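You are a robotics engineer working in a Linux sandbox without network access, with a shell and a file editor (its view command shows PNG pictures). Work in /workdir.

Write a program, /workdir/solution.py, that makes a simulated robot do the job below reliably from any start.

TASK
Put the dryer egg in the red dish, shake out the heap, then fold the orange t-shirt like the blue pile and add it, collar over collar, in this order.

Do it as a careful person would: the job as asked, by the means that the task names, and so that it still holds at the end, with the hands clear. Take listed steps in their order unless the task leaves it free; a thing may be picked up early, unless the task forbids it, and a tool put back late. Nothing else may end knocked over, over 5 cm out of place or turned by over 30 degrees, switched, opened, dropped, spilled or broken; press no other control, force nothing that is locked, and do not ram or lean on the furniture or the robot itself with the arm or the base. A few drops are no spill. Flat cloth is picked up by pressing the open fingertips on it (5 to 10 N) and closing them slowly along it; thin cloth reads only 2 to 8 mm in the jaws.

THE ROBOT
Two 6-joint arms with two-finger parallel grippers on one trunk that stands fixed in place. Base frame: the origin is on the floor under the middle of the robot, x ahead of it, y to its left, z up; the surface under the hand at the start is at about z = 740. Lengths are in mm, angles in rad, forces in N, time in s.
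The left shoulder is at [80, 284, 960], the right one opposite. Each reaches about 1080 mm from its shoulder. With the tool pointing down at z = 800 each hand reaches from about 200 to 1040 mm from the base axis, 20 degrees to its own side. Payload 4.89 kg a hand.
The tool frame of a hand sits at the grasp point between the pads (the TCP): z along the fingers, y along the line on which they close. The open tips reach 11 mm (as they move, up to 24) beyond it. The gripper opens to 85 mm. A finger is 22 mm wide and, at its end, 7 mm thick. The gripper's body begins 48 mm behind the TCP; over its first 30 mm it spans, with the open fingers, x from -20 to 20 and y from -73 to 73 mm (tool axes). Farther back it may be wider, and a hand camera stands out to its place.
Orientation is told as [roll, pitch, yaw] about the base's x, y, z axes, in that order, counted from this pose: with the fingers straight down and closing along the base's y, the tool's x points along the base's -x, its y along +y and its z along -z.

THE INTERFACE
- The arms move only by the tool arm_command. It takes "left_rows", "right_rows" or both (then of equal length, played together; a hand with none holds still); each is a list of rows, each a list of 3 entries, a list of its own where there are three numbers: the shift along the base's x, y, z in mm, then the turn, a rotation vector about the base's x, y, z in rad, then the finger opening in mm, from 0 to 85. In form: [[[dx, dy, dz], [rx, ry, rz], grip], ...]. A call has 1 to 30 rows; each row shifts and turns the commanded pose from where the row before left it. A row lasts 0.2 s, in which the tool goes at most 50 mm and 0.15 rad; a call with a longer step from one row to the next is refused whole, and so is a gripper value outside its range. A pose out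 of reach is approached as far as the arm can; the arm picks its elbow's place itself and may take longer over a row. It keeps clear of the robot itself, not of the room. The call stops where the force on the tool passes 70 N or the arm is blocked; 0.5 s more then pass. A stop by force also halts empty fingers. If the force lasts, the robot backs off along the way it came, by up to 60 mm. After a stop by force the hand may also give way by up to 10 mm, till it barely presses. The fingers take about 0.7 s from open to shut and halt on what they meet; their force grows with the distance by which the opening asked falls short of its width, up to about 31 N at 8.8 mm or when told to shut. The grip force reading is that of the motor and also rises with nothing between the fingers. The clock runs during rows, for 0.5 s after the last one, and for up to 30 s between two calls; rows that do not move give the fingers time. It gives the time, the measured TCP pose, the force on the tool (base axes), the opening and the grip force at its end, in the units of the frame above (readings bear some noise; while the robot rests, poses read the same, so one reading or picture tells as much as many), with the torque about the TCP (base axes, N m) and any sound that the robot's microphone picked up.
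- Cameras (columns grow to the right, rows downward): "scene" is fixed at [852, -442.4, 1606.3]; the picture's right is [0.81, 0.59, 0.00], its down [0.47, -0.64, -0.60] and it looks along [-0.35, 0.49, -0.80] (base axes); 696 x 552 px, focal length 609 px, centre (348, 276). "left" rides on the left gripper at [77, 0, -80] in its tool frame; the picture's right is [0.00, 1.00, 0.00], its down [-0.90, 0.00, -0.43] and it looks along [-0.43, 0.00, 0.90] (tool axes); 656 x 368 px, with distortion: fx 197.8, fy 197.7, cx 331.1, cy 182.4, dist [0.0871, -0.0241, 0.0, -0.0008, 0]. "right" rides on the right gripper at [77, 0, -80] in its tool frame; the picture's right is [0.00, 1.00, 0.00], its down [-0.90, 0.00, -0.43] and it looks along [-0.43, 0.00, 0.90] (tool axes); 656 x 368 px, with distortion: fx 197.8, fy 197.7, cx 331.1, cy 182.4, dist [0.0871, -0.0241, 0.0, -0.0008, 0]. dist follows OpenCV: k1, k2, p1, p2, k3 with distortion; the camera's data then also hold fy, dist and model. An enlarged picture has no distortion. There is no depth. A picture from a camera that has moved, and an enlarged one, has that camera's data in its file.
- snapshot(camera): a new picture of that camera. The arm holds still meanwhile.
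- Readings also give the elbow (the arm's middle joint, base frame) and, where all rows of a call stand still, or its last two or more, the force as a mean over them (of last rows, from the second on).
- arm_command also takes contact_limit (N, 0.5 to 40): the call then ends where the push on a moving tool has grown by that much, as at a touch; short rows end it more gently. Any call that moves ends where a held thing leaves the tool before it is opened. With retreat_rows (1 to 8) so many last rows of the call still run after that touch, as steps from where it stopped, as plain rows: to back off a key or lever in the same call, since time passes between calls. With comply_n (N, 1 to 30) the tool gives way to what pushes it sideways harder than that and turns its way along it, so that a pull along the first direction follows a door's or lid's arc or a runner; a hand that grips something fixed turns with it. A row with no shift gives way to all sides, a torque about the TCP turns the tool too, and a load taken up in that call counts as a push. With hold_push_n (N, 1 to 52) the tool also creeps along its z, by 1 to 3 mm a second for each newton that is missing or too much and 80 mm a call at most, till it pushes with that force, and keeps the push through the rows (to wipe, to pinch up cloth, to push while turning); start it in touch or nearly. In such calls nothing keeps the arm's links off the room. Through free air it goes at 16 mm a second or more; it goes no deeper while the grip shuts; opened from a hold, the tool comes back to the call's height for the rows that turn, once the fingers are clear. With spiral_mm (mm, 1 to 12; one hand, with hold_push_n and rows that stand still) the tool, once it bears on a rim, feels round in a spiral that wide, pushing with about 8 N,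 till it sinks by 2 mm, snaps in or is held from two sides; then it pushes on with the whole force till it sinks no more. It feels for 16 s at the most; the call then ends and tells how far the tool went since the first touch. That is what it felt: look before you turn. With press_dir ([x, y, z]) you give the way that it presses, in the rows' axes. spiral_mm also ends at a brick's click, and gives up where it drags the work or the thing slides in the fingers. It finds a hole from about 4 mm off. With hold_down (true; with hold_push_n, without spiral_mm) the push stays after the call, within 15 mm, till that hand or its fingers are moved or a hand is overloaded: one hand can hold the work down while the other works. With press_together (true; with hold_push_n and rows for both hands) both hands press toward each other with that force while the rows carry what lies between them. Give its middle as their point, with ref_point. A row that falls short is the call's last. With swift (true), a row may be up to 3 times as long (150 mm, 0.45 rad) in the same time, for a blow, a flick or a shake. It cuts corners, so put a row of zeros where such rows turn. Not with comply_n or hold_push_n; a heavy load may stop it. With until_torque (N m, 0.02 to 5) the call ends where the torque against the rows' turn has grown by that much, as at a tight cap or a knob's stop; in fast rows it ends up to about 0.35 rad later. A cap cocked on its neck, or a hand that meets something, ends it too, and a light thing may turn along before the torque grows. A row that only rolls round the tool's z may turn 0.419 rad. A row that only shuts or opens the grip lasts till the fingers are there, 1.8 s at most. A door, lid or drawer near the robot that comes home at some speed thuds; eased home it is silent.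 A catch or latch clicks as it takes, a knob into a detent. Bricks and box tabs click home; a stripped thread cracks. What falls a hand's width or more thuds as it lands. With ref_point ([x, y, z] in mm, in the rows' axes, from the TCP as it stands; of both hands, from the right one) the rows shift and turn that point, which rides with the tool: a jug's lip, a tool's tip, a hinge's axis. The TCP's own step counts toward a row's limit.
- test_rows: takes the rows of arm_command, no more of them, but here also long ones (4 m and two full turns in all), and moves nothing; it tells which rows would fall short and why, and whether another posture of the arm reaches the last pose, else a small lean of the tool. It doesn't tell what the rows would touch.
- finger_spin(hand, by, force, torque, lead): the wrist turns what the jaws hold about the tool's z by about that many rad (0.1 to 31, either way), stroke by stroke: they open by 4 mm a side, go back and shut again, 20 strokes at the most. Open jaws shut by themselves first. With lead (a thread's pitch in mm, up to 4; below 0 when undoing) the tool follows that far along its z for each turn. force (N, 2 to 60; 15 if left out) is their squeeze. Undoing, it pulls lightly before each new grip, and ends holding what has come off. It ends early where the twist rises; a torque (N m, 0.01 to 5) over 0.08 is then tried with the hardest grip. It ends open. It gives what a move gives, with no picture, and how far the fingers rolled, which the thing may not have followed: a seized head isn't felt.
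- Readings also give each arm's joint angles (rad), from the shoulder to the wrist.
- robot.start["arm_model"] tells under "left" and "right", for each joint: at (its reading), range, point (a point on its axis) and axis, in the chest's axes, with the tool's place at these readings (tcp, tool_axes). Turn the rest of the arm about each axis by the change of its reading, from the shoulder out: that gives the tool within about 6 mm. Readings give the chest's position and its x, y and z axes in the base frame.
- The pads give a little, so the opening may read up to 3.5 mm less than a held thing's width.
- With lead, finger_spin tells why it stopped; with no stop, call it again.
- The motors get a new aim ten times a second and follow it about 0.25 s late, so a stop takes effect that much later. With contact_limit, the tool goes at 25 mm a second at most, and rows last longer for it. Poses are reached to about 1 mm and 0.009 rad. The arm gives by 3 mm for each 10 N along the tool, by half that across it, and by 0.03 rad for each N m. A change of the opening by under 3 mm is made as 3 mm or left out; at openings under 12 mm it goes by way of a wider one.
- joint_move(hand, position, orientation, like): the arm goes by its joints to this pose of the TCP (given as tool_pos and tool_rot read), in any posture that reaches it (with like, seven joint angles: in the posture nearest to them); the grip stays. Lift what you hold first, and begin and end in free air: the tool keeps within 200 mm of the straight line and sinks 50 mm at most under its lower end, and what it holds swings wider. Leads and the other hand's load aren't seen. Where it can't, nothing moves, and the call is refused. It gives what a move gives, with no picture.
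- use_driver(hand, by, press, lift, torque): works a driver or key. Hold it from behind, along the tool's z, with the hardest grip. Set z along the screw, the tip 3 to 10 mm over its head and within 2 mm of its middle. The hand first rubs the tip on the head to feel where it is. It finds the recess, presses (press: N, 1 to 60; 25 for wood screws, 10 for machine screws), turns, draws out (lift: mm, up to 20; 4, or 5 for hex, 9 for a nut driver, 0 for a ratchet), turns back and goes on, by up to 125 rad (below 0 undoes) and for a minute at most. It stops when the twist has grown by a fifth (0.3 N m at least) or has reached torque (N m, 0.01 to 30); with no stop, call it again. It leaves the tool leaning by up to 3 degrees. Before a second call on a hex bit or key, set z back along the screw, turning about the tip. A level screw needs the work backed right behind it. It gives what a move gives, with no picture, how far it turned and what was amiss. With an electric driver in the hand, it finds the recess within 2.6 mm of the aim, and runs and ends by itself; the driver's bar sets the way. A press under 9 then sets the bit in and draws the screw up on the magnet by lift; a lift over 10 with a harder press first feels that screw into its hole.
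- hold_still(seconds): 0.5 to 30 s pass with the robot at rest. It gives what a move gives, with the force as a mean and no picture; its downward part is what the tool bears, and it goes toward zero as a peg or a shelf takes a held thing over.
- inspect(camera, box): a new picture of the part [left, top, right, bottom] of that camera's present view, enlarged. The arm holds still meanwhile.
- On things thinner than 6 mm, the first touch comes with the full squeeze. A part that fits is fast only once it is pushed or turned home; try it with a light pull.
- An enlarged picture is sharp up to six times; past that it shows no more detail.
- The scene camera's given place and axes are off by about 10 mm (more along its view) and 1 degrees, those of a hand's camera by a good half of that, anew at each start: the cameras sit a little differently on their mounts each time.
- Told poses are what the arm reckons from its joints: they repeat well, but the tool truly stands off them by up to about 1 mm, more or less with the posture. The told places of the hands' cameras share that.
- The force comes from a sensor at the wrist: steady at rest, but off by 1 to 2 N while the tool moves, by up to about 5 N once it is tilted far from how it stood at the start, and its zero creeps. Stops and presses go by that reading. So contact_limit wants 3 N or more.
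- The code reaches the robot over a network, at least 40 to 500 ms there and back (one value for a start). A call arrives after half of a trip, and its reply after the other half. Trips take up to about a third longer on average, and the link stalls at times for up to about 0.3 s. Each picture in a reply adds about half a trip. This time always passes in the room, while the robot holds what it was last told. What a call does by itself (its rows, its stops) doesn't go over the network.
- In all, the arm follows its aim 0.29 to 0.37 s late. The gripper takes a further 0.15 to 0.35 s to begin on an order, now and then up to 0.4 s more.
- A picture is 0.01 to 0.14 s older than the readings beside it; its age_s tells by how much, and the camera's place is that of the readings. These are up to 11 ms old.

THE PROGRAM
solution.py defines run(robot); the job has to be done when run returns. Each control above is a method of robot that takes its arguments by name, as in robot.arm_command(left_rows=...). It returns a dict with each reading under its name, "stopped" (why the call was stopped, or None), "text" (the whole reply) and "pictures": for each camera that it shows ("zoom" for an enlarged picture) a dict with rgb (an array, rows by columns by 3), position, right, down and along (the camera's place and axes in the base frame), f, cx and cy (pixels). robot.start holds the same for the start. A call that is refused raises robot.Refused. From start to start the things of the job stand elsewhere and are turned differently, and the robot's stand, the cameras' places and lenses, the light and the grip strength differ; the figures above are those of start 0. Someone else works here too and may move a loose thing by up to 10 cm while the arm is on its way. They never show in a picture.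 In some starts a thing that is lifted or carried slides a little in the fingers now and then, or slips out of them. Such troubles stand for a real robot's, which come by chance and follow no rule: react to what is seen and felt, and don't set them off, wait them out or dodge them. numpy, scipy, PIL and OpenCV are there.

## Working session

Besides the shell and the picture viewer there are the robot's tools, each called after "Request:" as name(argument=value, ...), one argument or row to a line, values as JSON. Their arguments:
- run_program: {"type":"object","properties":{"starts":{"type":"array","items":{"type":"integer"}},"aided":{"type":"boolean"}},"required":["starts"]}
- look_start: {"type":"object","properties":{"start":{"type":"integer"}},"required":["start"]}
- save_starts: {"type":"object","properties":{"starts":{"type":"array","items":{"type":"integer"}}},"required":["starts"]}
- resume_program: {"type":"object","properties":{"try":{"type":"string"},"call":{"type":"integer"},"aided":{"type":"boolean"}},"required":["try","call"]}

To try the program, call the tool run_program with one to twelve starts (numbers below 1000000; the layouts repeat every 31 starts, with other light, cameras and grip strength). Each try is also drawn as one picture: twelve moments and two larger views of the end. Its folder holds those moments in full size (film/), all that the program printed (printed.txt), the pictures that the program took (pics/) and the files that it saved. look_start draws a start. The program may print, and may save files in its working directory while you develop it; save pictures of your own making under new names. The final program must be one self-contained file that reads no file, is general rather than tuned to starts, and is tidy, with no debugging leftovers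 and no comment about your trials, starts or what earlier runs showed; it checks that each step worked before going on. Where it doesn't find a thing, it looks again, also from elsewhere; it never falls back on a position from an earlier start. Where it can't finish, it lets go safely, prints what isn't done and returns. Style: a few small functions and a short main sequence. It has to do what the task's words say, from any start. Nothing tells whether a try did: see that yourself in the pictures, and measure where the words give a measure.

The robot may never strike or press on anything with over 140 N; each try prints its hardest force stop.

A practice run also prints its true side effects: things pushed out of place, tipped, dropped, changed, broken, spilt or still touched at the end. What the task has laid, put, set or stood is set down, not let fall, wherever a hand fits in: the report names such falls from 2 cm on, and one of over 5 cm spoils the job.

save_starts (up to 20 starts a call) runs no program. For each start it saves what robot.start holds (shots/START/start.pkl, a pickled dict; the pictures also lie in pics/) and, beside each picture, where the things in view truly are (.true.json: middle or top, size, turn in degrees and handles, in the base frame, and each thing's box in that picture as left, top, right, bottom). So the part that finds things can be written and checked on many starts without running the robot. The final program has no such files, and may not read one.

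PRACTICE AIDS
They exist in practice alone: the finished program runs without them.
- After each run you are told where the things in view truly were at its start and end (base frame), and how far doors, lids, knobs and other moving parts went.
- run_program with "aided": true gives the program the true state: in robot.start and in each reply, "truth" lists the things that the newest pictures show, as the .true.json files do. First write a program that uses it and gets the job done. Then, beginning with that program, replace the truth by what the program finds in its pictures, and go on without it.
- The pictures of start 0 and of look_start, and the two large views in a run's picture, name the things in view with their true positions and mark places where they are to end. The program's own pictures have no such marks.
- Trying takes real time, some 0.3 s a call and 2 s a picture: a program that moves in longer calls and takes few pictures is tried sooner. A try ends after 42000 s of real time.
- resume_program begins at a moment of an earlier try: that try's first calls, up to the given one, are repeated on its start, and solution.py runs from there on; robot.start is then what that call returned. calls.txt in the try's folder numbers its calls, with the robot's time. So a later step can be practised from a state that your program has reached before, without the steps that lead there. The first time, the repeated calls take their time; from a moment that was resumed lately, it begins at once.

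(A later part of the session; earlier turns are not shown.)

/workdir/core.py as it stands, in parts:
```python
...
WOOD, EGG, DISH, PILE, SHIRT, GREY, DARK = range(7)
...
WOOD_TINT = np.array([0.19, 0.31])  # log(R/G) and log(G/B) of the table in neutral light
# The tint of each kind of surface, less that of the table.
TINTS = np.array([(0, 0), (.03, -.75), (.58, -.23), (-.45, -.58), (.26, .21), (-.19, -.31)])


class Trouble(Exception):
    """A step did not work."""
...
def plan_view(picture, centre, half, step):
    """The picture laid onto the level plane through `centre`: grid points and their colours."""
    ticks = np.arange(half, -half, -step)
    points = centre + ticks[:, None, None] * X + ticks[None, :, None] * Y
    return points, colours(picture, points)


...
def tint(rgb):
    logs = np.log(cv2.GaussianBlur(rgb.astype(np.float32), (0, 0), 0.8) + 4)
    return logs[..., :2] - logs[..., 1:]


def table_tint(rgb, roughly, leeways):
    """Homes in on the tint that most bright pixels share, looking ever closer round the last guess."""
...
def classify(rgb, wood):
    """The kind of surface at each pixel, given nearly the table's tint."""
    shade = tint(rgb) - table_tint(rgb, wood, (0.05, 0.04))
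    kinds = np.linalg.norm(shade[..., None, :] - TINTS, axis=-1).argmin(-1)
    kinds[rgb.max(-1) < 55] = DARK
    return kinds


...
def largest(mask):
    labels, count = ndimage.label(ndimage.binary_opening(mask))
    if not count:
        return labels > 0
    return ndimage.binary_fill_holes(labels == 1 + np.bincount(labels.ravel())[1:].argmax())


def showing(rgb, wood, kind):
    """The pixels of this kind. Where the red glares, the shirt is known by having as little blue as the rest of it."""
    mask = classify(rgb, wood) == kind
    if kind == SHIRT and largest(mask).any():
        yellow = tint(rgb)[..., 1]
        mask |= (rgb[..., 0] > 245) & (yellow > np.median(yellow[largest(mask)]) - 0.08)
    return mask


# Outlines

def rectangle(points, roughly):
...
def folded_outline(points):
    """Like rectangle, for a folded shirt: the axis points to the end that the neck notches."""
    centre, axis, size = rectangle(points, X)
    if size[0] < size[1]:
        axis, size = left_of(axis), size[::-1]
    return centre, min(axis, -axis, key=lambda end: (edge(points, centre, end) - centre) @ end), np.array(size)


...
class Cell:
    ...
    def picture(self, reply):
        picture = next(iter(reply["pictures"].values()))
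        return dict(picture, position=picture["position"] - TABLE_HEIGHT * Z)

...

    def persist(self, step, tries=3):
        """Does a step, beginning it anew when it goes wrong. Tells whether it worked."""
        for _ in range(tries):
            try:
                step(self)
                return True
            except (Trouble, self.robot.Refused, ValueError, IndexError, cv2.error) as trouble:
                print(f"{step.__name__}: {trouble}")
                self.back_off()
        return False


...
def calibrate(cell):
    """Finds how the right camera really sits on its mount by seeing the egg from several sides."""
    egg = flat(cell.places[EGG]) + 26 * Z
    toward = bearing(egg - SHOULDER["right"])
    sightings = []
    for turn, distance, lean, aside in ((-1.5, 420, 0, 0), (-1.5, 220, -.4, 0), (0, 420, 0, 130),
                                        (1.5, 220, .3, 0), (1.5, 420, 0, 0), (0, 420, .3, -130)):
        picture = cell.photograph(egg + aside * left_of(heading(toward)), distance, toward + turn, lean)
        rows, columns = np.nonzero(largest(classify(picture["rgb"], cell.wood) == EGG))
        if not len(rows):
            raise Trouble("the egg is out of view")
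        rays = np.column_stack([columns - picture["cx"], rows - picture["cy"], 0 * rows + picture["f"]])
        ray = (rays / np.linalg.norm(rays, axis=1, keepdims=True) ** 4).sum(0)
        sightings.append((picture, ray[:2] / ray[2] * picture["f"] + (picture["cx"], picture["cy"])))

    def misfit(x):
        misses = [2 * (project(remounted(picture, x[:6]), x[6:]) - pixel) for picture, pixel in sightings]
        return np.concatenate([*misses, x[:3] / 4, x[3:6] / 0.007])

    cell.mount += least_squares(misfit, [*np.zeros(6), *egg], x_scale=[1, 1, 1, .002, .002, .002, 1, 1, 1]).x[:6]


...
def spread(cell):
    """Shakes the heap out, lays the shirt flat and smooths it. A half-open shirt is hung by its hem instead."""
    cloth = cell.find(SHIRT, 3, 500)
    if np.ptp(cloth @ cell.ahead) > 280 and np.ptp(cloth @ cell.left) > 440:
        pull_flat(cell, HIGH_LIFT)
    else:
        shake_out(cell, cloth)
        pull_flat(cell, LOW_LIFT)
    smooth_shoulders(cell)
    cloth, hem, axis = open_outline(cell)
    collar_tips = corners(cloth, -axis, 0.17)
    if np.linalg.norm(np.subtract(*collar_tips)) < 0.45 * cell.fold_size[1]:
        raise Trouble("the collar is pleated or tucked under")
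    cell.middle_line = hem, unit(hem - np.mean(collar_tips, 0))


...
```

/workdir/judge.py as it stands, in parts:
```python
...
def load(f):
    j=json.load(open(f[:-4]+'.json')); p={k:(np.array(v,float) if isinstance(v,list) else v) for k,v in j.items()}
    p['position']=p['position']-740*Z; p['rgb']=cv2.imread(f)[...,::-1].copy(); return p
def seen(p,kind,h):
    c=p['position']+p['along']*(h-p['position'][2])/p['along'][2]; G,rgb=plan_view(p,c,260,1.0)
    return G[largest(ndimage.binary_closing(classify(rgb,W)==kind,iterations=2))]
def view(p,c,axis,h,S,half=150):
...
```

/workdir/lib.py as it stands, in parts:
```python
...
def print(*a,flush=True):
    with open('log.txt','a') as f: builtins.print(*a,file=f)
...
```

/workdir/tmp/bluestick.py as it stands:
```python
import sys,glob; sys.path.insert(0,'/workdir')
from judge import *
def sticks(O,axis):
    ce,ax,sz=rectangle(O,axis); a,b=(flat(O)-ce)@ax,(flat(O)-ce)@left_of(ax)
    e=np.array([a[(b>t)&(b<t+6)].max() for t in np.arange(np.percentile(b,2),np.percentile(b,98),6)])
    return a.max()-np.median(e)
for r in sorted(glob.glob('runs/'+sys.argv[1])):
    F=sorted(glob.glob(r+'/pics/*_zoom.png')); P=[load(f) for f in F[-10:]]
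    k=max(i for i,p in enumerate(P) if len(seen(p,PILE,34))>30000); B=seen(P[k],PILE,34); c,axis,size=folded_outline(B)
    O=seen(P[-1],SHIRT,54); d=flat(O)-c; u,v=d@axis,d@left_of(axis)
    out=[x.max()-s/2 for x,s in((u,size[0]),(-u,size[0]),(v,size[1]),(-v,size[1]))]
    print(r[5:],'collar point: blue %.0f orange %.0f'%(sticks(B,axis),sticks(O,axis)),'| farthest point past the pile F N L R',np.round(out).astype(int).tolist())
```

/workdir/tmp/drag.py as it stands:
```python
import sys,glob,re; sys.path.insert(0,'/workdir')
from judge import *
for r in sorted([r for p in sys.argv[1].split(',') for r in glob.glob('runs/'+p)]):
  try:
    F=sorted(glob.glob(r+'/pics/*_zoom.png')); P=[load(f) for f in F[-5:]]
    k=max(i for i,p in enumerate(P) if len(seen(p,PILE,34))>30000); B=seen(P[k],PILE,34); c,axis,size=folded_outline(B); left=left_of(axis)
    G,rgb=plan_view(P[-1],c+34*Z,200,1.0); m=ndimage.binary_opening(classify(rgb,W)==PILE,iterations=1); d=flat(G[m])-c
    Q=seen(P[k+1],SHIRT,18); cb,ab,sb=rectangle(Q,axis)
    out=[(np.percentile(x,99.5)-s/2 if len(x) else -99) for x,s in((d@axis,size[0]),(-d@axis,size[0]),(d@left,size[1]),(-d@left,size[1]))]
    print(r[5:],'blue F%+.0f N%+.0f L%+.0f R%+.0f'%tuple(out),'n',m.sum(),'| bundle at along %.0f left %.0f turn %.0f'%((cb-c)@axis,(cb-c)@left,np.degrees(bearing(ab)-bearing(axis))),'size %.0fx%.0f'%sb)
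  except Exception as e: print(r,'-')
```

View /workdir/tmp/v.png

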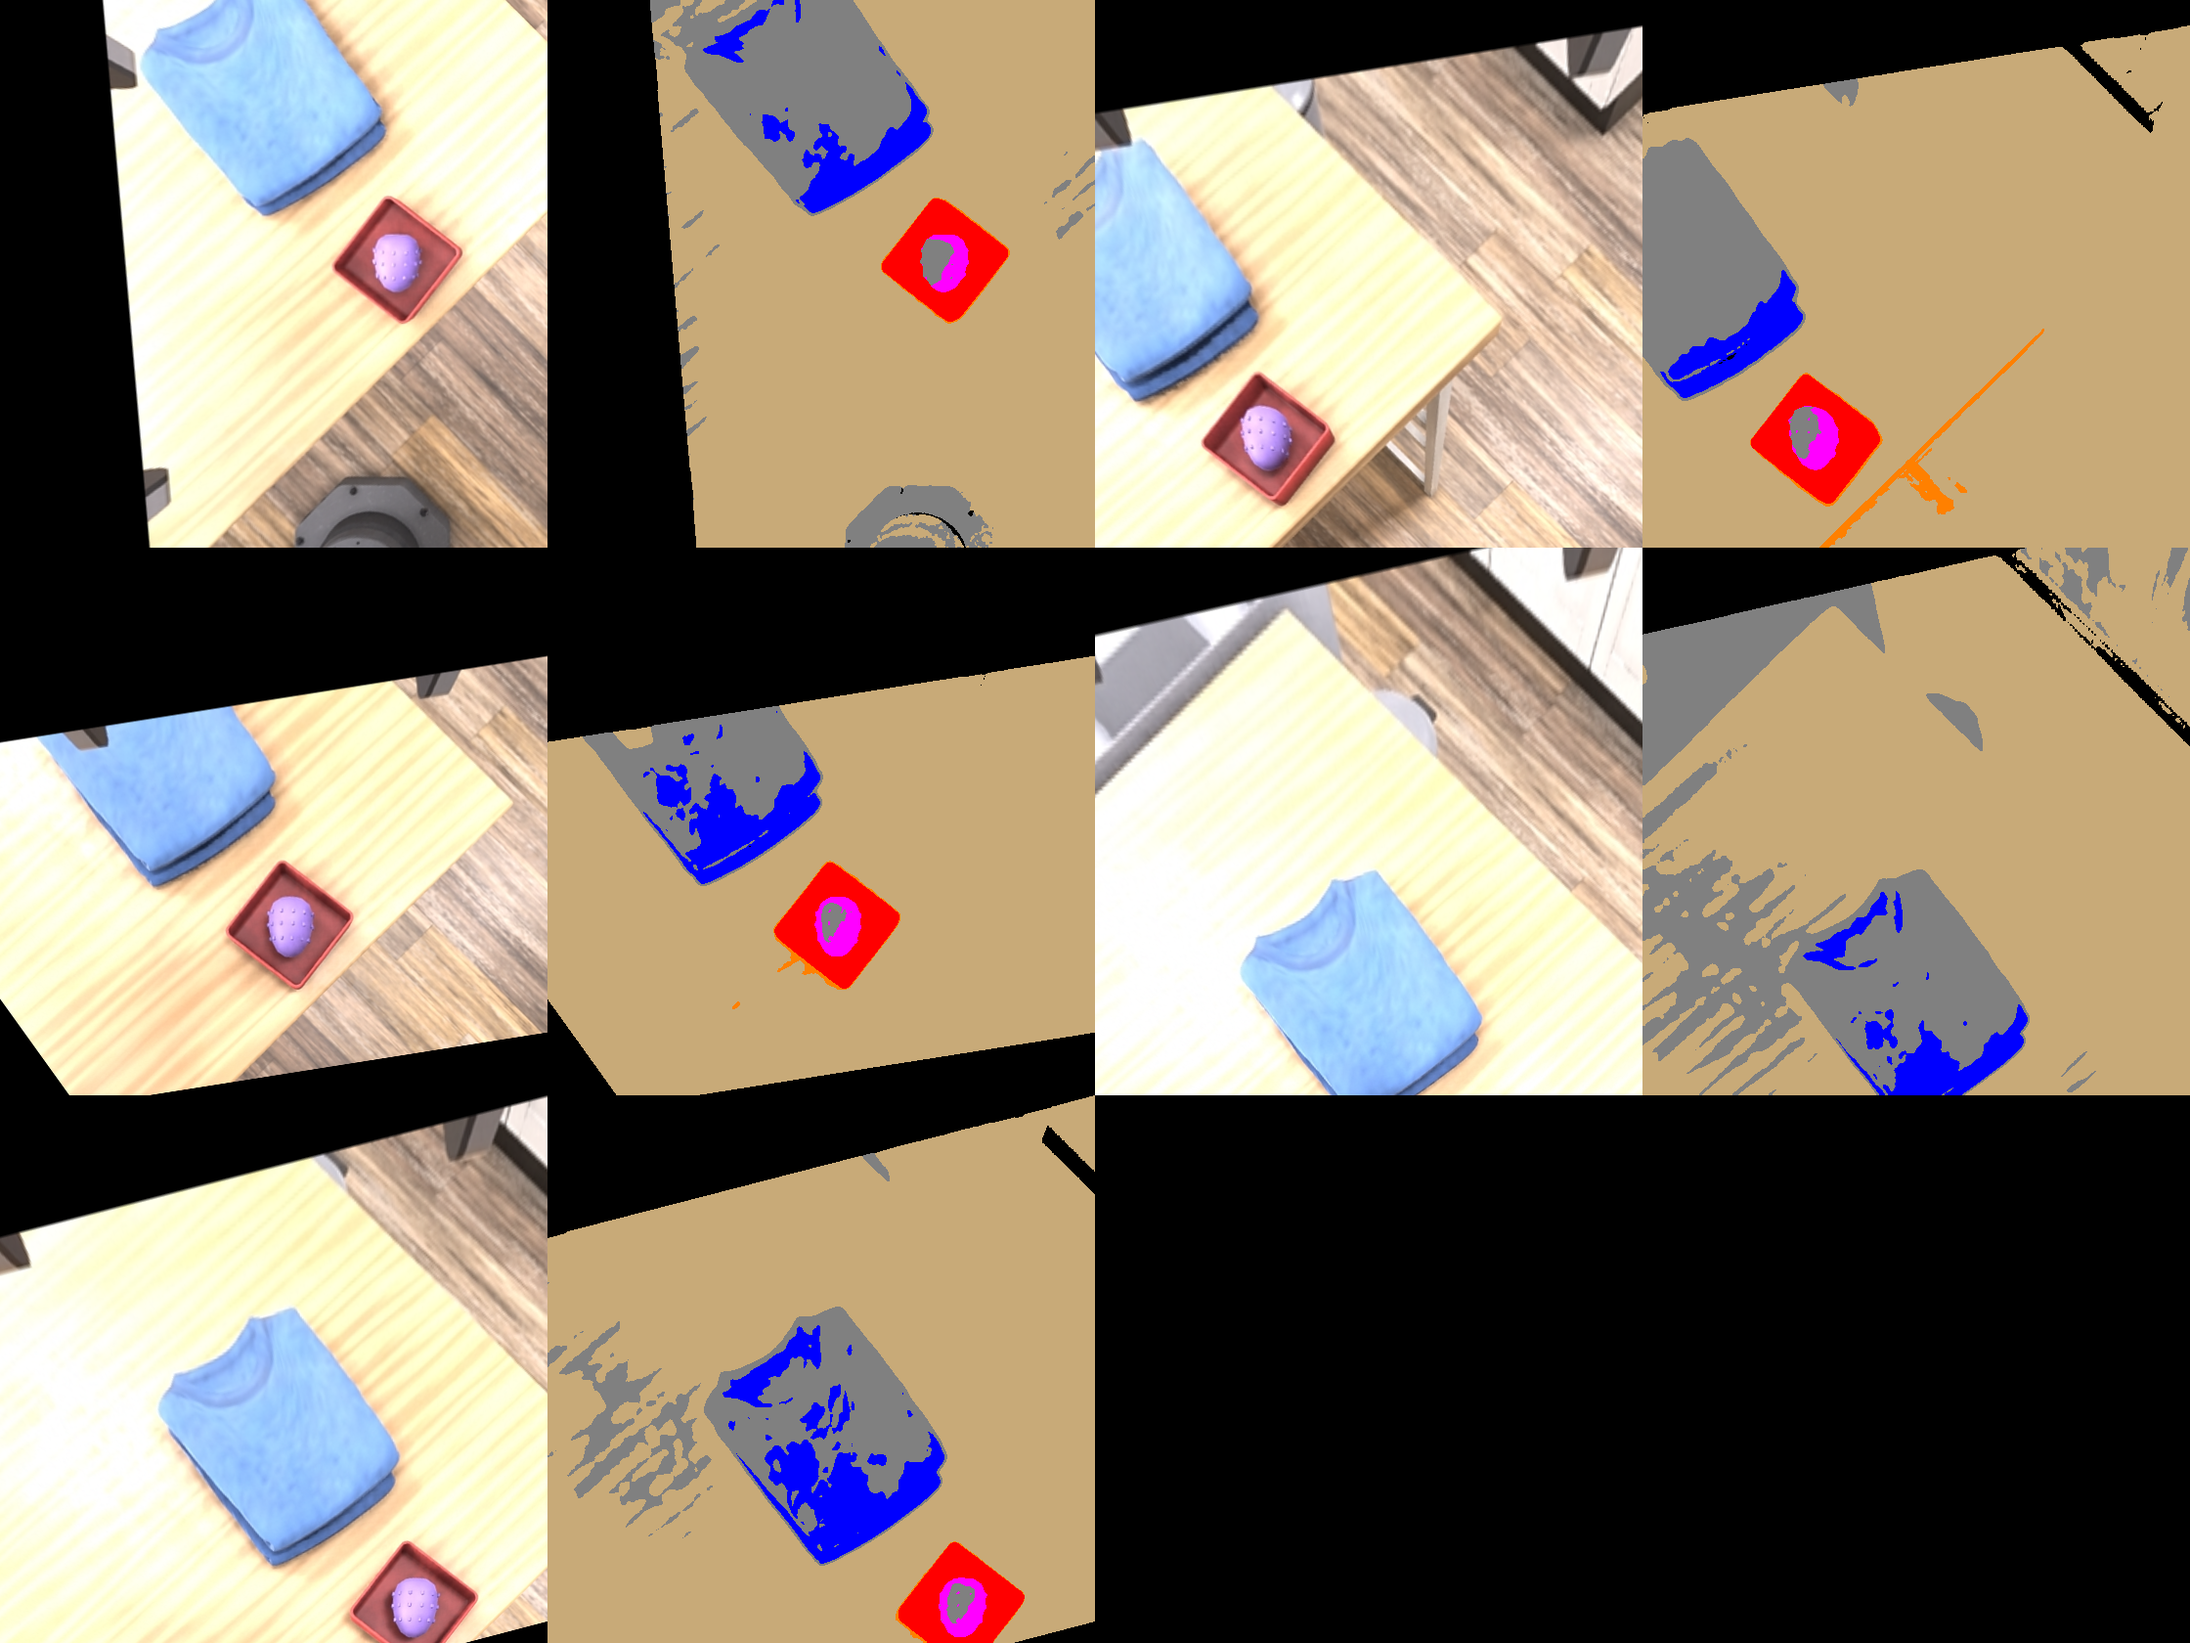

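```bash
cd /workdir && python - <<'E'
s=open('core.py').read()
old=s[s.index('def showing('):s.index('# Outlines')]
new='''def showing(rgb, wood, kind):
    """The pixels of this kind. Where its strongest colour glares, it is known by the ratio of the other two."""
    mask = classify(rgb, wood) == kind
    if kind in GLARE and largest(mask).any():
        colour, other_two, leeway = GLARE[kind]
        ratio = tint(rgb) @ other_two
        mask |= (rgb[..., colour] > 245) & (ratio > np.median(ratio[largest(mask)]) - leeway)
    return mask


'''
s=s.replace(old,new)
s=s.replace('''(.26, .21), (-.19, -.31)])
''','''(.26, .21), (-.19, -.31)])
# The colour that glares first, the part of the tint that then still tells, and how far that may fade.
GLARE = {EGG: (2, (1, 0), 0.1), PILE: (2, (-1, 0), 0.2), SHIRT: (0, (0, 1), 0.08)}
''')
s=s.replace('largest(classify(picture["rgb"], cell.wood) == EGG)','largest(showing(picture["rgb"], cell.wood, EGG))')
s=s.replace('< 0.45 * cell.fold_size[1]:','< 0.525 * cell.fold_size[1]:')
s=s.replace('def persist(self, step, tries=3):','def persist(self, step, tries=4):')
open('core.py','w').write(s)
E
diff tmp/sol_070.py core.py
cat > tmp/p590b.py <<'E'
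import sys,glob; sys.path.insert(0,'/workdir')
from judge import *
L=[]
for run in sys.argv[1].split(','):
    r='runs/'+run; A=sorted(glob.glob(r+'/pics/*.png')); R=[f for f in A if f.endswith('_right.png')]
    pts,rgb=plan_view(load(R[1]),750*X,1100,5); wood=table_tint(rgb,WOOD_TINT,np.geomspace(0.25,0.04,8))
    for f in [f for f in A if 'zoom' in f and int(f[-12:-9])<=50]:
        p=load(f); rgb=p['rgb']; im=rgb.copy()
        for kind,col in((EGG,(0,255,0)),(PILE,(255,0,0))):
            m=largest(showing(rgb,wood,kind)); im[m^ndimage.binary_erosion(m,iterations=2)]=col
        L.append(cv2.resize(im,(480,307)))
        c=p['position']+p['along']*(34-p['position'][2])/p['along'][2]; G,rgb=plan_view(p,c,280,1.0); m=largest(ndimage.binary_closing(showing(rgb,wood,PILE),iterations=2))
        if m.sum()>30000: print(f[-12:],m.sum(),folded_outline(G[m])[2])
while len(L)%4: L.append(L[0]*0)
cv2.imwrite('tmp/v.png',np.vstack([np.hstack(L[i:i+4]) for i in range(0,len(L),4)])[...,::-1])
E
python tmp/p590b.py 068_start590
```

```text
34a35,36
> # The colour that glares first, the part of the tint that then still tells, and how far that may fade.
> GLARE = {EGG: (2, (1, 0), 0.1), PILE: (2, (-1, 0), 0.2), SHIRT: (0, (0, 1), 0.08)}
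225c227
<     """The pixels of this kind. Where the red glares, the shirt is known by having as little blue as the rest of it."""
---
>     """The pixels of this kind. Where its strongest colour glares, it is known by the ratio of the other two."""
227,229c229,232
<     if kind == SHIRT and largest(mask).any():
<         yellow = tint(rgb)[..., 1]
<         mask |= (rgb[..., 0] > 245) & (yellow > np.median(yellow[largest(mask)]) - 0.08)
---
>     if kind in GLARE and largest(mask).any():
>         colour, other_two, leeway = GLARE[kind]
>         ratio = tint(rgb) @ other_two
>         mask |= (rgb[..., colour] > 245) & (ratio > np.median(ratio[largest(mask)]) - leeway)
502c505
<     def persist(self, step, tries=3):
---
>     def persist(self, step, tries=4):
544c547
<         rows, columns = np.nonzero(largest(classify(picture["rgb"], cell.wood) == EGG))
---
>         rows, columns = np.nonzero(largest(showing(picture["rgb"], cell.wood, EGG)))
720c723
<     if np.linalg.norm(np.subtract(*collar_tips)) < 0.45 * cell.fold_size[1]:
---
>     if np.linalg.norm(np.subtract(*collar_tips)) < 0.525 * cell.fold_size[1]:
035_zoom.png 34663 [223.19999858 179.60000216]
040_zoom.png 34271 [224.06723618 177.48443426]
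047_zoom.png 35033 [223.35999226 176.80870435]
050_zoom.png 36623 [223.40000298 177.20000035]
```

View /workdir/tmp/v.png

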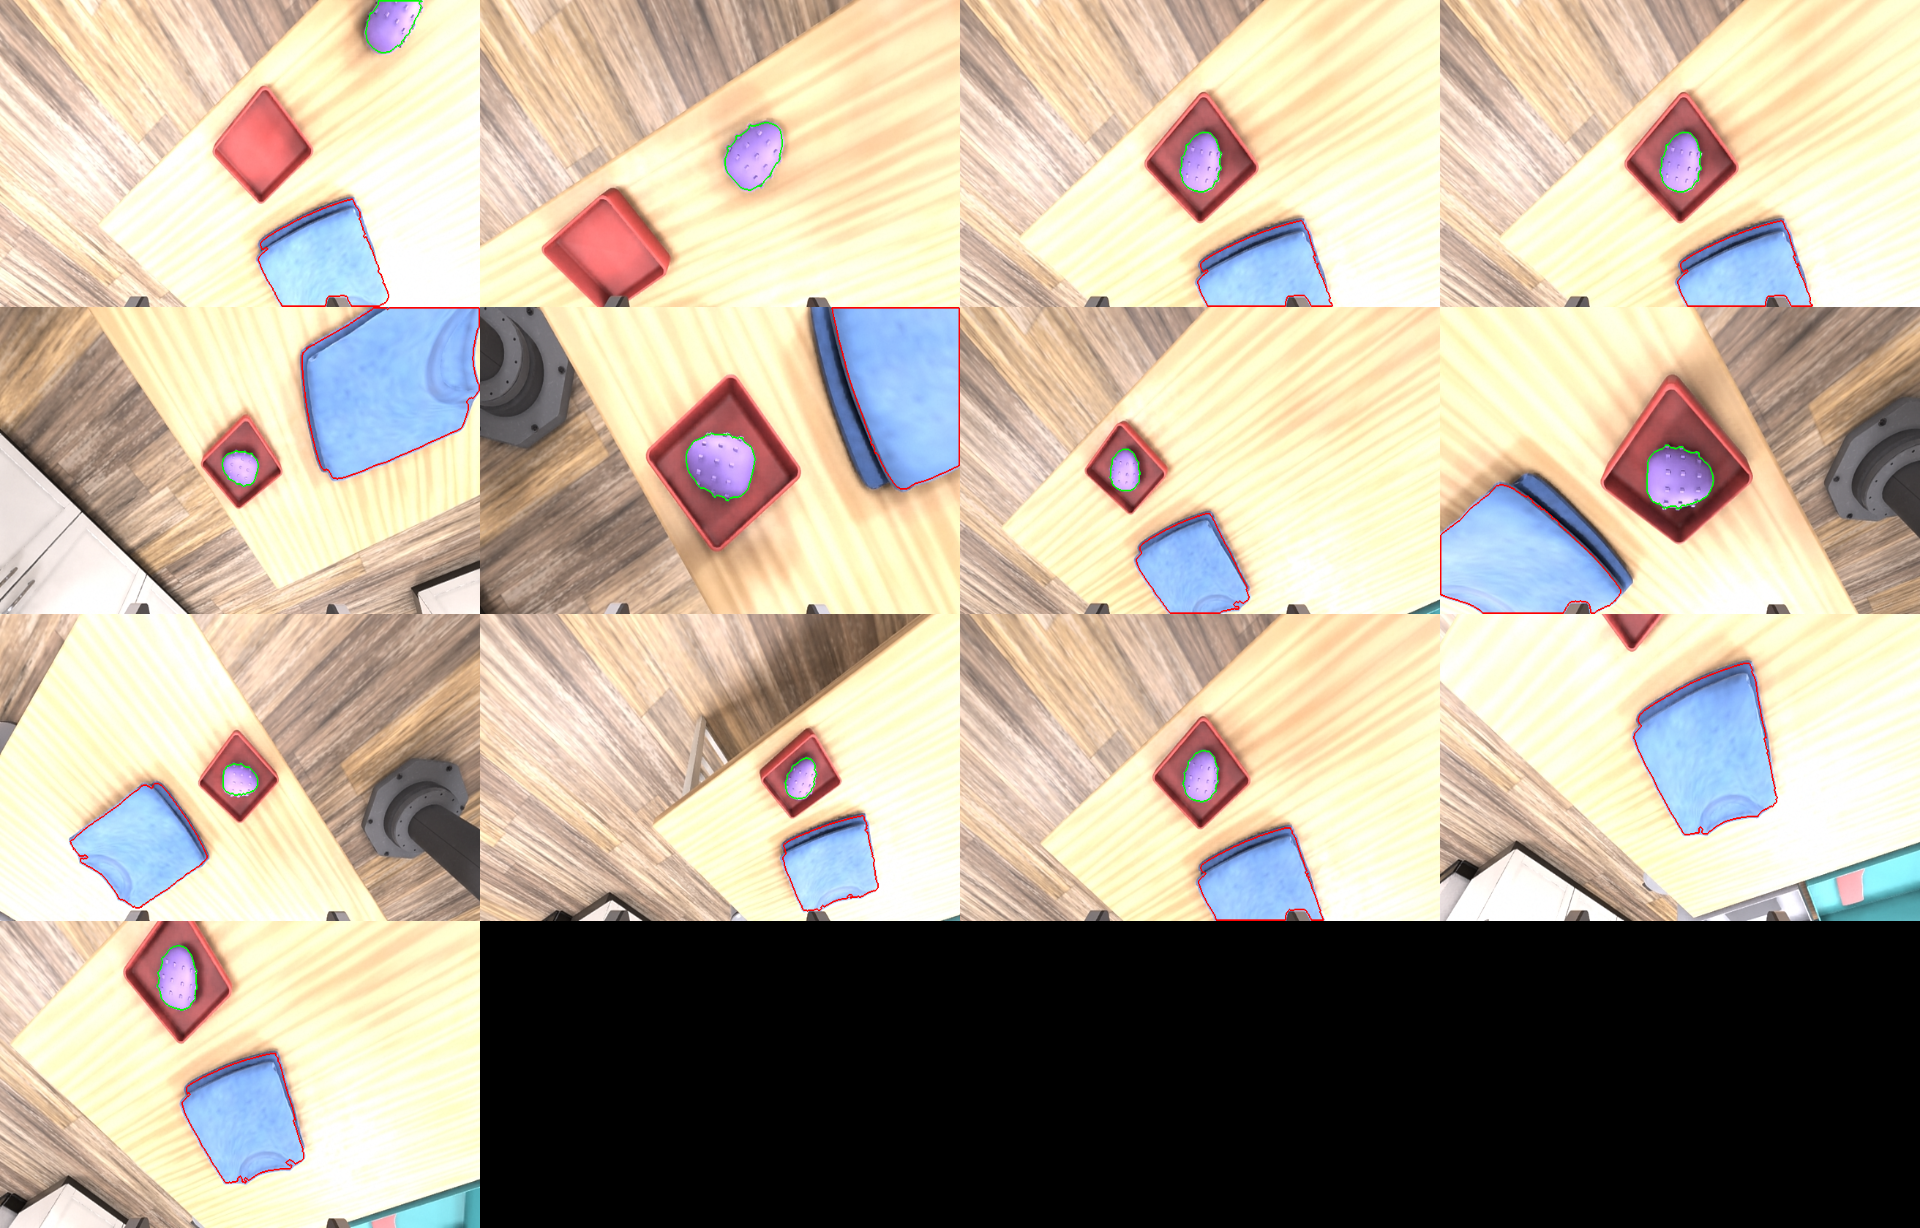

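```bash
cd /workdir && cat > tmp/reg.py <<'E'
import sys,glob; sys.path.insert(0,'/workdir')
from judge import *
for r in sorted([r for p in sys.argv[1].split(',') for r in glob.glob('runs/'+p)]):
    A=sorted(glob.glob(r+'/pics/*.png')); R=[f for f in A if f.endswith('_right.png')]
    if len(R)<3: continue
    pts,rgb=plan_view(load(R[1]),750*X,1100,5); wood=table_tint(rgb,WOOD_TINT,np.geomspace(0.25,0.04,8))
    Zs=[f for f in A if 'zoom' in f]; ch={EGG:0,PILE:0}; med={EGG:[],PILE:[]}; white=0
    for i,kind in [(1,EGG),(3,EGG),(4,EGG),(6,EGG),(8,EGG),(9,EGG),(11,PILE)]:
        rgb=cv2.imread(Zs[i])[...,::-1].copy(); a=largest(classify(rgb,wood)==kind); b=largest(showing(rgb,wood,kind))
        if a.sum()<200: continue
        ch[kind]=max(ch[kind],(a^b).sum()/a.sum()); med[kind].append(np.median(tint(rgb)[a][:,0])); white=max(white,(rgb[...,2]>245).mean())
    print(r[5:],'change egg %.3f pile %.3f'%(ch[EGG],ch[PILE]),'egg R/G %.2f pile R/G %.2f'%(np.min(med[EGG]),np.max(med[PILE] or [-9])),'blueglare %.3f'%white,flush=True)
E
(python tmp/reg.py '05[0-9]_*,060_*,061_*,062_*' > tmp/r1.txt 2>&1 & python tmp/reg.py '063_*,064_*,065_*,066_*,067_*,068_*,070_*' > tmp/r2.txt 2>&1; wait); cat tmp/r1.txt tmp/r2.txt | wc -l; echo change; cat tmp/r1.txt tmp/r2.txt | awk '$4>0.003||$6>0.003'; echo lowest egg; cat tmp/r1.txt tmp/r2.txt | sort -k9 -n | head -5; echo highest pile;  cat tmp/r1.txt tmp/r2.txt | sort -k12 -n | tail -5; echo glare; cat tmp/r1.txt tmp/r2.txt | sort -k14 -n | tail -5
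```

```text
118
change
067_start590 change egg 2.610 pile 2.601 egg R/G 0.23 pile R/G -0.27 blueglare 0.403
068_start590 change egg 0.798 pile 2.590 egg R/G 0.22 pile R/G -0.27 blueglare 0.280
lowest egg
063_start516 change egg 0.000 pile 0.000 egg R/G 0.13 pile R/G -0.36 blueglare 0.000
063_start515 change egg 0.000 pile 0.000 egg R/G 0.15 pile R/G -0.36 blueglare 0.000
063_start521 change egg 0.000 pile 0.000 egg R/G 0.15 pile R/G -0.35 blueglare 0.000
065_start541 change egg 0.000 pile 0.000 egg R/G 0.15 pile R/G -0.37 blueglare 0.000
053_start477 change egg 0.000 pile 0.000 egg R/G 0.17 pile R/G -0.33 blueglare 0.000
highest pile
066_start555 change egg 0.000 pile 0.000 egg R/G 0.27 pile R/G -0.22 blueglare 0.000
066_start556 change egg 0.000 pile 0.000 egg R/G 0.34 pile R/G -0.16 blueglare 0.000
061_start499 change egg 0.000 pile 0.000 egg R/G 0.35 pile R/G -0.15 blueglare 0.000
061_start500 change egg 0.000 pile 0.000 egg R/G 0.39 pile R/G -0.11 blueglare 0.000
062_start500 change egg 0.000 pile 0.000 egg R/G 0.39 pile R/G -0.11 blueglare 0.000
glare
053_start483 change egg 0.000 pile 0.000 egg R/G 0.22 pile R/G -0.27 blueglare 0.002
068_start596 change egg 0.001 pile 0.000 egg R/G 0.22 pile R/G -0.28 blueglare 0.005
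065_start559 change egg 0.000 pile 0.000 egg R/G 0.22 pile R/G -0.27 blueglare 0.025
068_start590 change egg 0.798 pile 2.590 egg R/G 0.22 pile R/G -0.27 blueglare 0.280
067_start590 change egg 2.610 pile 2.601 egg R/G 0.23 pile R/G -0.27 blueglare 0.403
```

```bash
cd /workdir && cp core.py solution.py && cp core.py tmp/sol_071.py && awk 'length>120' core.py | wc -l && python -c "import solution"
```

```text
0
```

Request:
run_program(
  starts=[590,567,570,598,579,580,581,582,584,585,586,587],
)

```text
start 590: the program ran to its end; ended at 308 s after 141 calls; force stops 0; side effects: none; picture: runs/071_start590/film.png
truly, at the start (base frame, mm): dryer egg middle [747.0, -166.0, 761.0], turned -124.0 degrees; egg dish top [890.0, -288.0, 745.0], turned -38.0 degrees; orange t-shirt middle [533.0, 276.0, 771.0], its own corners (two of the hem, then the upper outer ends) [[523.0, 244.0, 748.0], [544.0, 260.0, 741.0], [637.0, 271.0, 741.0], [437.0, 315.0, 742.0]], the middle of its top edge [545.0, 321.0, 742.0], 22% lying open; red dish middle [890.0, -288.0, 755.0], turned -38.0 degrees
truly, at the end (base frame, mm): dryer egg middle [888.0, -289.0, 766.0], turned -93.0 degrees; egg dish top [890.0, -288.0, 745.0], turned -38.0 degrees; orange t-shirt middle [1066.0, -157.0, 796.0], its own corners (two of the hem, then the upper outer ends) [[1124.0, -76.0, 790.0], [1154.0, -130.0, 794.0], [1049.0, -82.0, 794.0], [1113.0, -175.0, 802.0]], the middle of its top edge [1157.0, -115.0, 786.0], 24% lying open

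start 567: the program ran to its end; ended at 335 s after 169 calls; force stops 0; side effects: none; picture: runs/071_start567/film.png
truly, at the start (base frame, mm): dryer egg middle [553.0, -192.0, 761.0], turned 171.0 degrees; egg dish top [540.0, -390.0, 745.0], turned -98.0 degrees; orange t-shirt middle [675.0, 221.0, 770.0], its own corners (two of the hem, then the upper outer ends) [[642.0, 214.0, 748.0], [666.0, 204.0, 741.0], [720.0, 127.0, 741.0], [662.0, 324.0, 742.0]], the middle of its top edge [721.0, 232.0, 742.0], 22% lying open; folded blue t-shirt middle [749.0, -407.0, 771.0], turned -93.0 degrees; red dish middle [540.0, -390.0, 755.0], turned -98.0 degrees; folded blue t-shirt middle [747.0, -407.0, 750.0], turned -96.0 degrees
truly, at the end (base frame, mm): dryer egg middle [546.0, -391.0, 766.0], turned -147.0 degrees; egg dish top [540.0, -390.0, 745.0], turned -98.0 degrees; orange t-shirt middle [736.0, -402.0, 797.0], its own corners (two of the hem, then the upper outer ends) [[832.0, -390.0, 797.0], [821.0, -422.0, 793.0], [760.0, -362.0, 790.0], [776.0, -347.0, 790.0]], the middle of its top edge [836.0, -408.0, 796.0], 24% lying open; red dish middle [540.0, -390.0, 755.0], turned -98.0 degrees
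spread: the collar is pleated or tucked under

start 570: the program ran to its end; ended at 308 s after 144 calls; force stops 0; side effects: none; picture: runs/071_start570/film.png
truly, at the start (base frame, mm): dryer egg middle [414.0, -89.0, 761.0], turned 178.0 degrees; egg dish top [431.0, -332.0, 745.0], turned -74.0 degrees; orange t-shirt middle [550.0, 349.0, 770.0], its own corners (two of the hem, then the upper outer ends) [[516.0, 344.0, 748.0], [540.0, 332.0, 741.0], [591.0, 254.0, 741.0], [541.0, 452.0, 742.0]], the middle of its top edge [596.0, 358.0, 742.0], 21% lying open; folded blue t-shirt middle [668.0, -313.0, 771.0], turned -91.0 degrees; folded blue t-shirt middle [666.0, -312.0, 750.0], turned -94.0 degrees; red dish middle [431.0, -332.0, 755.0], turned -74.0 degrees
truly, at the end (base frame, mm): dryer egg middle [432.0, -331.0, 766.0], turned 145.0 degrees; egg dish top [431.0, -332.0, 745.0], turned -74.0 degrees; orange t-shirt middle [653.0, -308.0, 796.0], its own corners (two of the hem, then the upper outer ends) [[748.0, -272.0, 790.0], [743.0, -330.0, 791.0], [622.0, -272.0, 800.0], [673.0, -348.0, 794.0]], the middle of its top edge [763.0, -314.0, 783.0], 25% lying open; red dish middle [431.0, -332.0, 755.0], turned -74.0 degrees

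start 598: the program ran to its end; ended at 275 s after 139 calls; force stops 0; side effects: none; picture: runs/071_start598/film.png
truly, at the start (base frame, mm): dryer egg middle [553.0, -192.0, 761.0], turned 171.0 degrees; egg dish top [540.0, -390.0, 745.0], turned -98.0 degrees; orange t-shirt middle [675.0, 221.0, 770.0], its own corners (two of the hem, then the upper outer ends) [[642.0, 215.0, 748.0], [666.0, 204.0, 741.0], [720.0, 128.0, 741.0], [662.0, 324.0, 742.0]], the middle of its top edge [720.0, 232.0, 742.0], 22% lying open; red dish middle [540.0, -390.0, 755.0], turned -98.0 degrees; folded blue t-shirt middle [749.0, -407.0, 771.0], turned -93.0 degrees; folded blue t-shirt middle [748.0, -407.0, 750.0], turned -96.0 degrees
truly, at the end (base frame, mm): dryer egg middle [528.0, -386.0, 766.0], turned -157.0 degrees; egg dish top [540.0, -390.0, 745.0], turned -98.0 degrees; orange t-shirt middle [736.0, -403.0, 795.0], its own corners (two of the hem, then the upper outer ends) [[835.0, -372.0, 790.0], [818.0, -432.0, 792.0], [745.0, -362.0, 790.0], [743.0, -439.0, 795.0]], the middle of its top edge [840.0, -409.0, 789.0], 25% lying open; red dish middle [540.0, -390.0, 755.0], turned -98.0 degrees

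start 579: the program ran to its end; ended at 319 s after 140 calls; force stops 0; side effects: none; picture: runs/071_start579/film.png
truly, at the start (base frame, mm): dryer egg middle [444.0, -198.0, 761.0], turned 180.0 degrees; egg dish top [432.0, -337.0, 745.0], turned -101.0 degrees; orange t-shirt middle [659.0, 303.0, 771.0], its own corners (two of the hem, then the upper outer ends) [[629.0, 288.0, 748.0], [656.0, 285.0, 741.0], [729.0, 226.0, 741.0], [619.0, 399.0, 742.0]], the middle of its top edge [700.0, 326.0, 742.0], 21% lying open; folded blue t-shirt middle [666.0, -356.0, 771.0], turned -97.0 degrees; folded blue t-shirt middle [664.0, -359.0, 750.0], turned -100.0 degrees; red dish middle [432.0, -337.0, 755.0], turned -101.0 degrees
truly, at the end (base frame, mm): dryer egg middle [434.0, -334.0, 766.0], turned -155.0 degrees; egg dish top [432.0, -337.0, 745.0], turned -101.0 degrees; orange t-shirt middle [654.0, -353.0, 797.0], its own corners (two of the hem, then the upper outer ends) [[758.0, -343.0, 790.0], [754.0, -395.0, 788.0], [640.0, -303.0, 790.0], [659.0, -398.0, 794.0]], the middle of its top edge [755.0, -379.0, 791.0], 24% lying open; red dish middle [432.0, -337.0, 755.0], turned -101.0 degrees

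start 580: the program ran to its end; ended at 336 s after 170 calls; force stops 0; side effects: none; picture: runs/071_start580/film.png
truly, at the start (base frame, mm): dryer egg middle [394.0, -102.0, 761.0], turned 161.0 degrees; egg dish top [388.0, -282.0, 745.0], turned -79.0 degrees; orange t-shirt middle [523.0, 337.0, 770.0], its own corners (two of the hem, then the upper outer ends) [[490.0, 335.0, 748.0], [512.0, 321.0, 741.0], [555.0, 238.0, 741.0], [526.0, 441.0, 742.0]], the middle of its top edge [570.0, 341.0, 742.0], 22% lying open; folded blue t-shirt middle [617.0, -315.0, 771.0], turned -74.0 degrees; folded blue t-shirt middle [616.0, -306.0, 750.0], turned -77.0 degrees; red dish middle [388.0, -282.0, 755.0], turned -79.0 degrees
truly, at the end (base frame, mm): dryer egg middle [388.0, -278.0, 766.0], turned 136.0 degrees; egg dish top [388.0, -282.0, 745.0], turned -79.0 degrees; orange t-shirt middle [596.0, -314.0, 797.0], its own corners (two of the hem, then the upper outer ends) [[668.0, -250.0, 794.0], [687.0, -323.0, 786.0], [562.0, -269.0, 790.0], [607.0, -277.0, 790.0]], the middle of its top edge [690.0, -302.0, 786.0], 24% lying open; red dish middle [388.0, -282.0, 755.0], turned -79.0 degrees
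spread: the collar is pleated or tucked under

start 581: the program ran to its end; ended at 260 s after 140 calls; force stops 0; side effects: none; picture: runs/071_start581/film.png
truly, at the start (base frame, mm): dryer egg middle [419.0, -21.0, 761.0], turned 165.0 degrees; egg dish top [426.0, -204.0, 745.0], turned -96.0 degrees; orange t-shirt middle [655.0, 466.0, 771.0], its own corners (two of the hem, then the upper outer ends) [[623.0, 456.0, 748.0], [648.0, 448.0, 741.0], [710.0, 378.0, 741.0], [632.0, 567.0, 742.0]], the middle of its top edge [699.0, 481.0, 742.0], 21% lying open; folded blue t-shirt middle [669.0, -216.0, 771.0], turned -101.0 degrees; folded blue t-shirt middle [667.0, -216.0, 750.0], turned -104.0 degrees; red dish middle [426.0, -204.0, 755.0], turned -96.0 degrees
truly, at the end (base frame, mm): dryer egg middle [427.0, -203.0, 766.0], turned 117.0 degrees; egg dish top [426.0, -204.0, 745.0], turned -96.0 degrees; orange t-shirt middle [661.0, -213.0, 797.0], its own corners (two of the hem, then the upper outer ends) [[764.0, -205.0, 791.0], [744.0, -252.0, 792.0], [686.0, -169.0, 790.0], [662.0, -213.0, 799.0]], the middle of its top edge [761.0, -242.0, 786.0], 24% lying open

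start 582: the program ran to its end; ended at 291 s after 144 calls; force stops 0; side effects: none; picture: runs/071_start582/film.png
truly, at the start (base frame, mm): dryer egg middle [421.0, -286.0, 761.0], turned 170.0 degrees; egg dish top [463.0, -440.0, 745.0], turned -86.0 degrees; orange t-shirt middle [642.0, 183.0, 770.0], its own corners (two of the hem, then the upper outer ends) [[609.0, 179.0, 748.0], [633.0, 167.0, 741.0], [681.0, 86.0, 741.0], [637.0, 287.0, 742.0]], the middle of its top edge [689.0, 190.0, 742.0], 22% lying open; folded blue t-shirt middle [665.0, -483.0, 771.0], turned -89.0 degrees; folded blue t-shirt middle [663.0, -480.0, 750.0], turned -92.0 degrees; red dish middle [463.0, -440.0, 755.0], turned -86.0 degrees
truly, at the end (base frame, mm): dryer egg middle [464.0, -438.0, 766.0], turned 129.0 degrees; egg dish top [463.0, -440.0, 745.0], turned -86.0 degrees; orange t-shirt middle [653.0, -481.0, 795.0], its own corners (two of the hem, then the upper outer ends) [[751.0, -453.0, 789.0], [739.0, -490.0, 791.0], [673.0, -421.0, 790.0], [659.0, -522.0, 794.0]], the middle of its top edge [759.0, -494.0, 786.0], 24% lying open; red dish middle [463.0, -440.0, 755.0], turned -86.0 degrees

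start 584: the program ran to its end; ended at 270 s after 140 calls; force stops 0; side effects: none; picture: runs/071_start584/film.png
truly, at the start (base frame, mm): dryer egg middle [403.0, -102.0, 761.0], turned 134.0 degrees; egg dish top [391.0, -281.0, 745.0], turned -96.0 degrees; orange t-shirt middle [511.0, 288.0, 770.0], its own corners (two of the hem, then the upper outer ends) [[478.0, 290.0, 748.0], [498.0, 274.0, 741.0], [530.0, 186.0, 741.0], [526.0, 391.0, 742.0]], the middle of its top edge [558.0, 286.0, 742.0], 21% lying open; folded blue t-shirt middle [628.0, -320.0, 771.0], turned -111.0 degrees; folded blue t-shirt middle [626.0, -313.0, 750.0], turned -114.0 degrees; red dish middle [391.0, -281.0, 755.0], turned -96.0 degrees
truly, at the end (base frame, mm): dryer egg middle [391.0, -277.0, 766.0], turned 118.0 degrees; egg dish top [391.0, -281.0, 745.0], turned -96.0 degrees; orange t-shirt middle [615.0, -319.0, 797.0], its own corners (two of the hem, then the upper outer ends) [[718.0, -332.0, 791.0], [699.0, -375.0, 794.0], [625.0, -279.0, 790.0], [609.0, -356.0, 794.0]], the middle of its top edge [708.0, -367.0, 791.0], 24% lying open; red dish middle [391.0, -281.0, 755.0], turned -96.0 degrees

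start 585: the program ran to its end; ended at 278 s after 144 calls; force stops 0; side effects: none; picture: runs/071_start585/film.png
truly, at the start (base frame, mm): dryer egg middle [587.0, -36.0, 761.0], turned -178.0 degrees; egg dish top [585.0, -213.0, 745.0], turned -92.0 degrees; orange t-shirt middle [719.0, 433.0, 770.0], its own corners (two of the hem, then the upper outer ends) [[686.0, 427.0, 748.0], [710.0, 416.0, 741.0], [763.0, 339.0, 741.0], [707.0, 536.0, 742.0]], the middle of its top edge [765.0, 443.0, 742.0], 21% lying open; red dish middle [585.0, -213.0, 755.0], turned -92.0 degrees; folded blue t-shirt middle [818.0, -212.0, 771.0], turned -87.0 degrees; folded blue t-shirt middle [817.0, -207.0, 750.0], turned -90.0 degrees
truly, at the end (base frame, mm): dryer egg middle [588.0, -212.0, 766.0], turned -144.0 degrees; egg dish top [585.0, -213.0, 745.0], turned -92.0 degrees; orange t-shirt middle [804.0, -212.0, 797.0], its own corners (two of the hem, then the upper outer ends) [[900.0, -186.0, 792.0], [898.0, -231.0, 792.0], [823.0, -145.0, 793.0], [816.0, -239.0, 796.0]], the middle of its top edge [909.0, -203.0, 793.0], 23% lying open

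start 586: the program ran to its end; ended at 332 s after 145 calls; force stops 0; side effects: none; picture: runs/071_start586/film.png
truly, at the start (base frame, mm): dryer egg middle [415.0, -158.0, 761.0], turned 169.0 degrees; egg dish top [420.0, -324.0, 745.0], turned -92.0 degrees; orange t-shirt middle [657.0, 320.0, 771.0], its own corners (two of the hem, then the upper outer ends) [[630.0, 299.0, 748.0], [657.0, 300.0, 741.0], [739.0, 255.0, 741.0], [602.0, 407.0, 742.0]], the middle of its top edge [694.0, 349.0, 742.0], 21% lying open; folded blue t-shirt middle [665.0, -289.0, 771.0], turned -78.0 degrees; folded blue t-shirt middle [664.0, -280.0, 750.0], turned -81.0 degrees; red dish middle [420.0, -324.0, 755.0], turned -92.0 degrees
truly, at the end (base frame, mm): dryer egg middle [424.0, -323.0, 766.0], turned 129.0 degrees; egg dish top [420.0, -324.0, 745.0], turned -92.0 degrees; orange t-shirt middle [651.0, -289.0, 797.0], its own corners (two of the hem, then the upper outer ends) [[748.0, -244.0, 796.0], [749.0, -289.0, 792.0], [639.0, -248.0, 790.0], [676.0, -323.0, 802.0]], the middle of its top edge [748.0, -264.0, 788.0], 23% lying open; red dish middle [420.0, -324.0, 755.0], turned -92.0 degrees

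start 587: the program ran to its end; ended at 311 s after 147 calls; force stops 0; side effects: none; picture: runs/071_start587/film.png
truly, at the start (base frame, mm): dryer egg middle [529.0, -158.0, 761.0], turned -180.0 degrees; egg dish top [520.0, -380.0, 745.0], turned -92.0 degrees; orange t-shirt middle [734.0, 335.0, 771.0], its own corners (two of the hem, then the upper outer ends) [[710.0, 311.0, 748.0], [736.0, 316.0, 741.0], [823.0, 279.0, 741.0], [669.0, 415.0, 742.0]], the middle of its top edge [768.0, 368.0, 742.0], 21% lying open; folded blue t-shirt middle [759.0, -339.0, 771.0], turned -102.0 degrees; folded blue t-shirt middle [757.0, -339.0, 750.0], turned -105.0 degrees; red dish middle [520.0, -380.0, 755.0], turned -92.0 degrees
truly, at the end (base frame, mm): dryer egg middle [512.0, -379.0, 766.0], turned -147.0 degrees; egg dish top [520.0, -380.0, 745.0], turned -92.0 degrees; orange t-shirt middle [749.0, -340.0, 796.0], its own corners (two of the hem, then the upper outer ends) [[849.0, -344.0, 790.0], [825.0, -356.0, 795.0], [781.0, -302.0, 789.0], [748.0, -368.0, 793.0]], the middle of its top edge [847.0, -375.0, 789.0], 24% lying open; red dish middle [520.0, -380.0, 755.0], turned -92.0 degrees
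```

```bash
cd /workdir && cmp core.py solution.py && sed -i 's/classify(rgb,W)==kind/showing(rgb,W,kind)/' judge.py && python tmp/bluestick.py '071_*'; python tmp/drag.py '071_*' | cut -c1-50; python judge.py '071_*' 300 6 b
```

```text
071_start567 collar point: blue 8 orange 11 | farthest point past the pile F N L R [-5, -6, 0, 0]
071_start570 collar point: blue 9 orange 20 | farthest point past the pile F N L R [11, 1, 7, -2]
071_start579 collar point: blue 9 orange 10 | farthest point past the pile F N L R [-1, -4, -3, -4]
071_start580 collar point: blue 8 orange 11 | farthest point past the pile F N L R [-11, -1, 8, 2]
071_start581 collar point: blue 9 orange 9 | farthest point past the pile F N L R [3, -7, 0, -3]
071_start582 collar point: blue 9 orange 12 | farthest point past the pile F N L R [0, -5, 1, 3]
071_start584 collar point: blue 9 orange 7 | farthest point past the pile F N L R [-3, -5, -6, 3]
071_start585 collar point: blue 8 orange 12 | farthest point past the pile F N L R [1, -1, 2, -2]
071_start586 collar point: blue 8 orange 6 | farthest point past the pile F N L R [-5, -2, -1, -7]
071_start587 collar point: blue 9 orange 7 | farthest point past the pile F N L R [-2, -9, -3, 8]
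071_start590 collar point: blue 7 orange 25 | farthest point past the pile F N L R [-1, -6, -4, 7]
071_start598 collar point: blue 9 orange 12 | farthest point past the pile F N L R [-1, -1, 5, -1]
071_start567 blue F-194 N+0 L-67 R-5 n 751 | bundl
071_start570 blue F-213 N+0 L-117 R-14 n 256 | bun
071_start579 blue F-207 N-0 L-94 R-20 n 261 | bund
071_start580 blue F-1 N-2 L-22 R-2 n 1260 | bundle
071_start581 blue F-195 N-0 L-77 R-5 n 806 | bundl
071_start582 blue F-1 N-0 L-95 R-6 n 582 | bundle 
071_start584 blue F-2 N+0 L-39 R-8 n 623 | bundle 
071_start585 blue F-207 N+0 L-103 R-9 n 374 | bund
071_start586 blue F-20 N-0 L-99 R-0 n 487 | bundle
071_start587 blue F-2 N+0 L-1 R-21 n 806 | bundle 
071_start590 blue F+0 N-0 L-2 R-29 n 2045 | bundle
071_start598 blue F-217 N-0 L-125 R-24 n 124 | bun
071_start567 pile 214x174 -7x-4 -2d fill 0.90 F-9 N-8 L-2 R-2 stick [11, 5, 1, 2] spread: the collar is pleated or tucked under
071_start570 pile 223x181 +5x+1 +3d fill 0.87 F+3 N-1 L+4 R-5 stick [19, 1, 2, 3] 
071_start579 pile 215x174 -8x-6 +1d fill 0.92 F-7 N-5 L-4 R-6 stick [9, 1, 1, 4] 
071_start580 pile 216x175 -16x+12 +3d fill 0.87 F-16 N-2 L+6 R+0 stick [10, 2, 3, 3] spread: the collar is pleated or tucked under
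071_start581 pile 215x176 -4x-4 -1d fill 0.90 F-2 N-9 L-1 R-6 stick [9, 3, 2, 1] 
071_start582 pile 218x177 -4x-0 -2d fill 0.90 F-8 N-6 L+1 R+0 stick [12, 4, 1, 2] 
071_start584 pile 218x178 -8x-3 +0d fill 0.91 F-7 N-7 L-8 R+1 stick [8, 3, 2, 3] 
071_start585 pile 221x179 -2x+0 +1d fill 0.89 F-5 N-3 L-0 R-5 stick [11, 2, 1, 6] 
071_start586 pile 222x179 -10x-10 +2d fill 0.91 F-11 N-3 L-4 R-9 stick [7, 3, 3, 1] 
071_start587 pile 218x177 -10x-7 -4d fill 0.92 F-8 N-11 L-6 R+4 stick [7, 4, 1, 1] 
071_start590 pile 223x178 -13x+0 -5d fill 0.80 F-7 N-8 L-6 R+3 stick [23, 1, 3, 3] 
071_start598 pile 223x182 -3x+5 -1d fill 0.89 F-7 N-3 L+4 R-3 stick [12, 1, 2, 3] 
```

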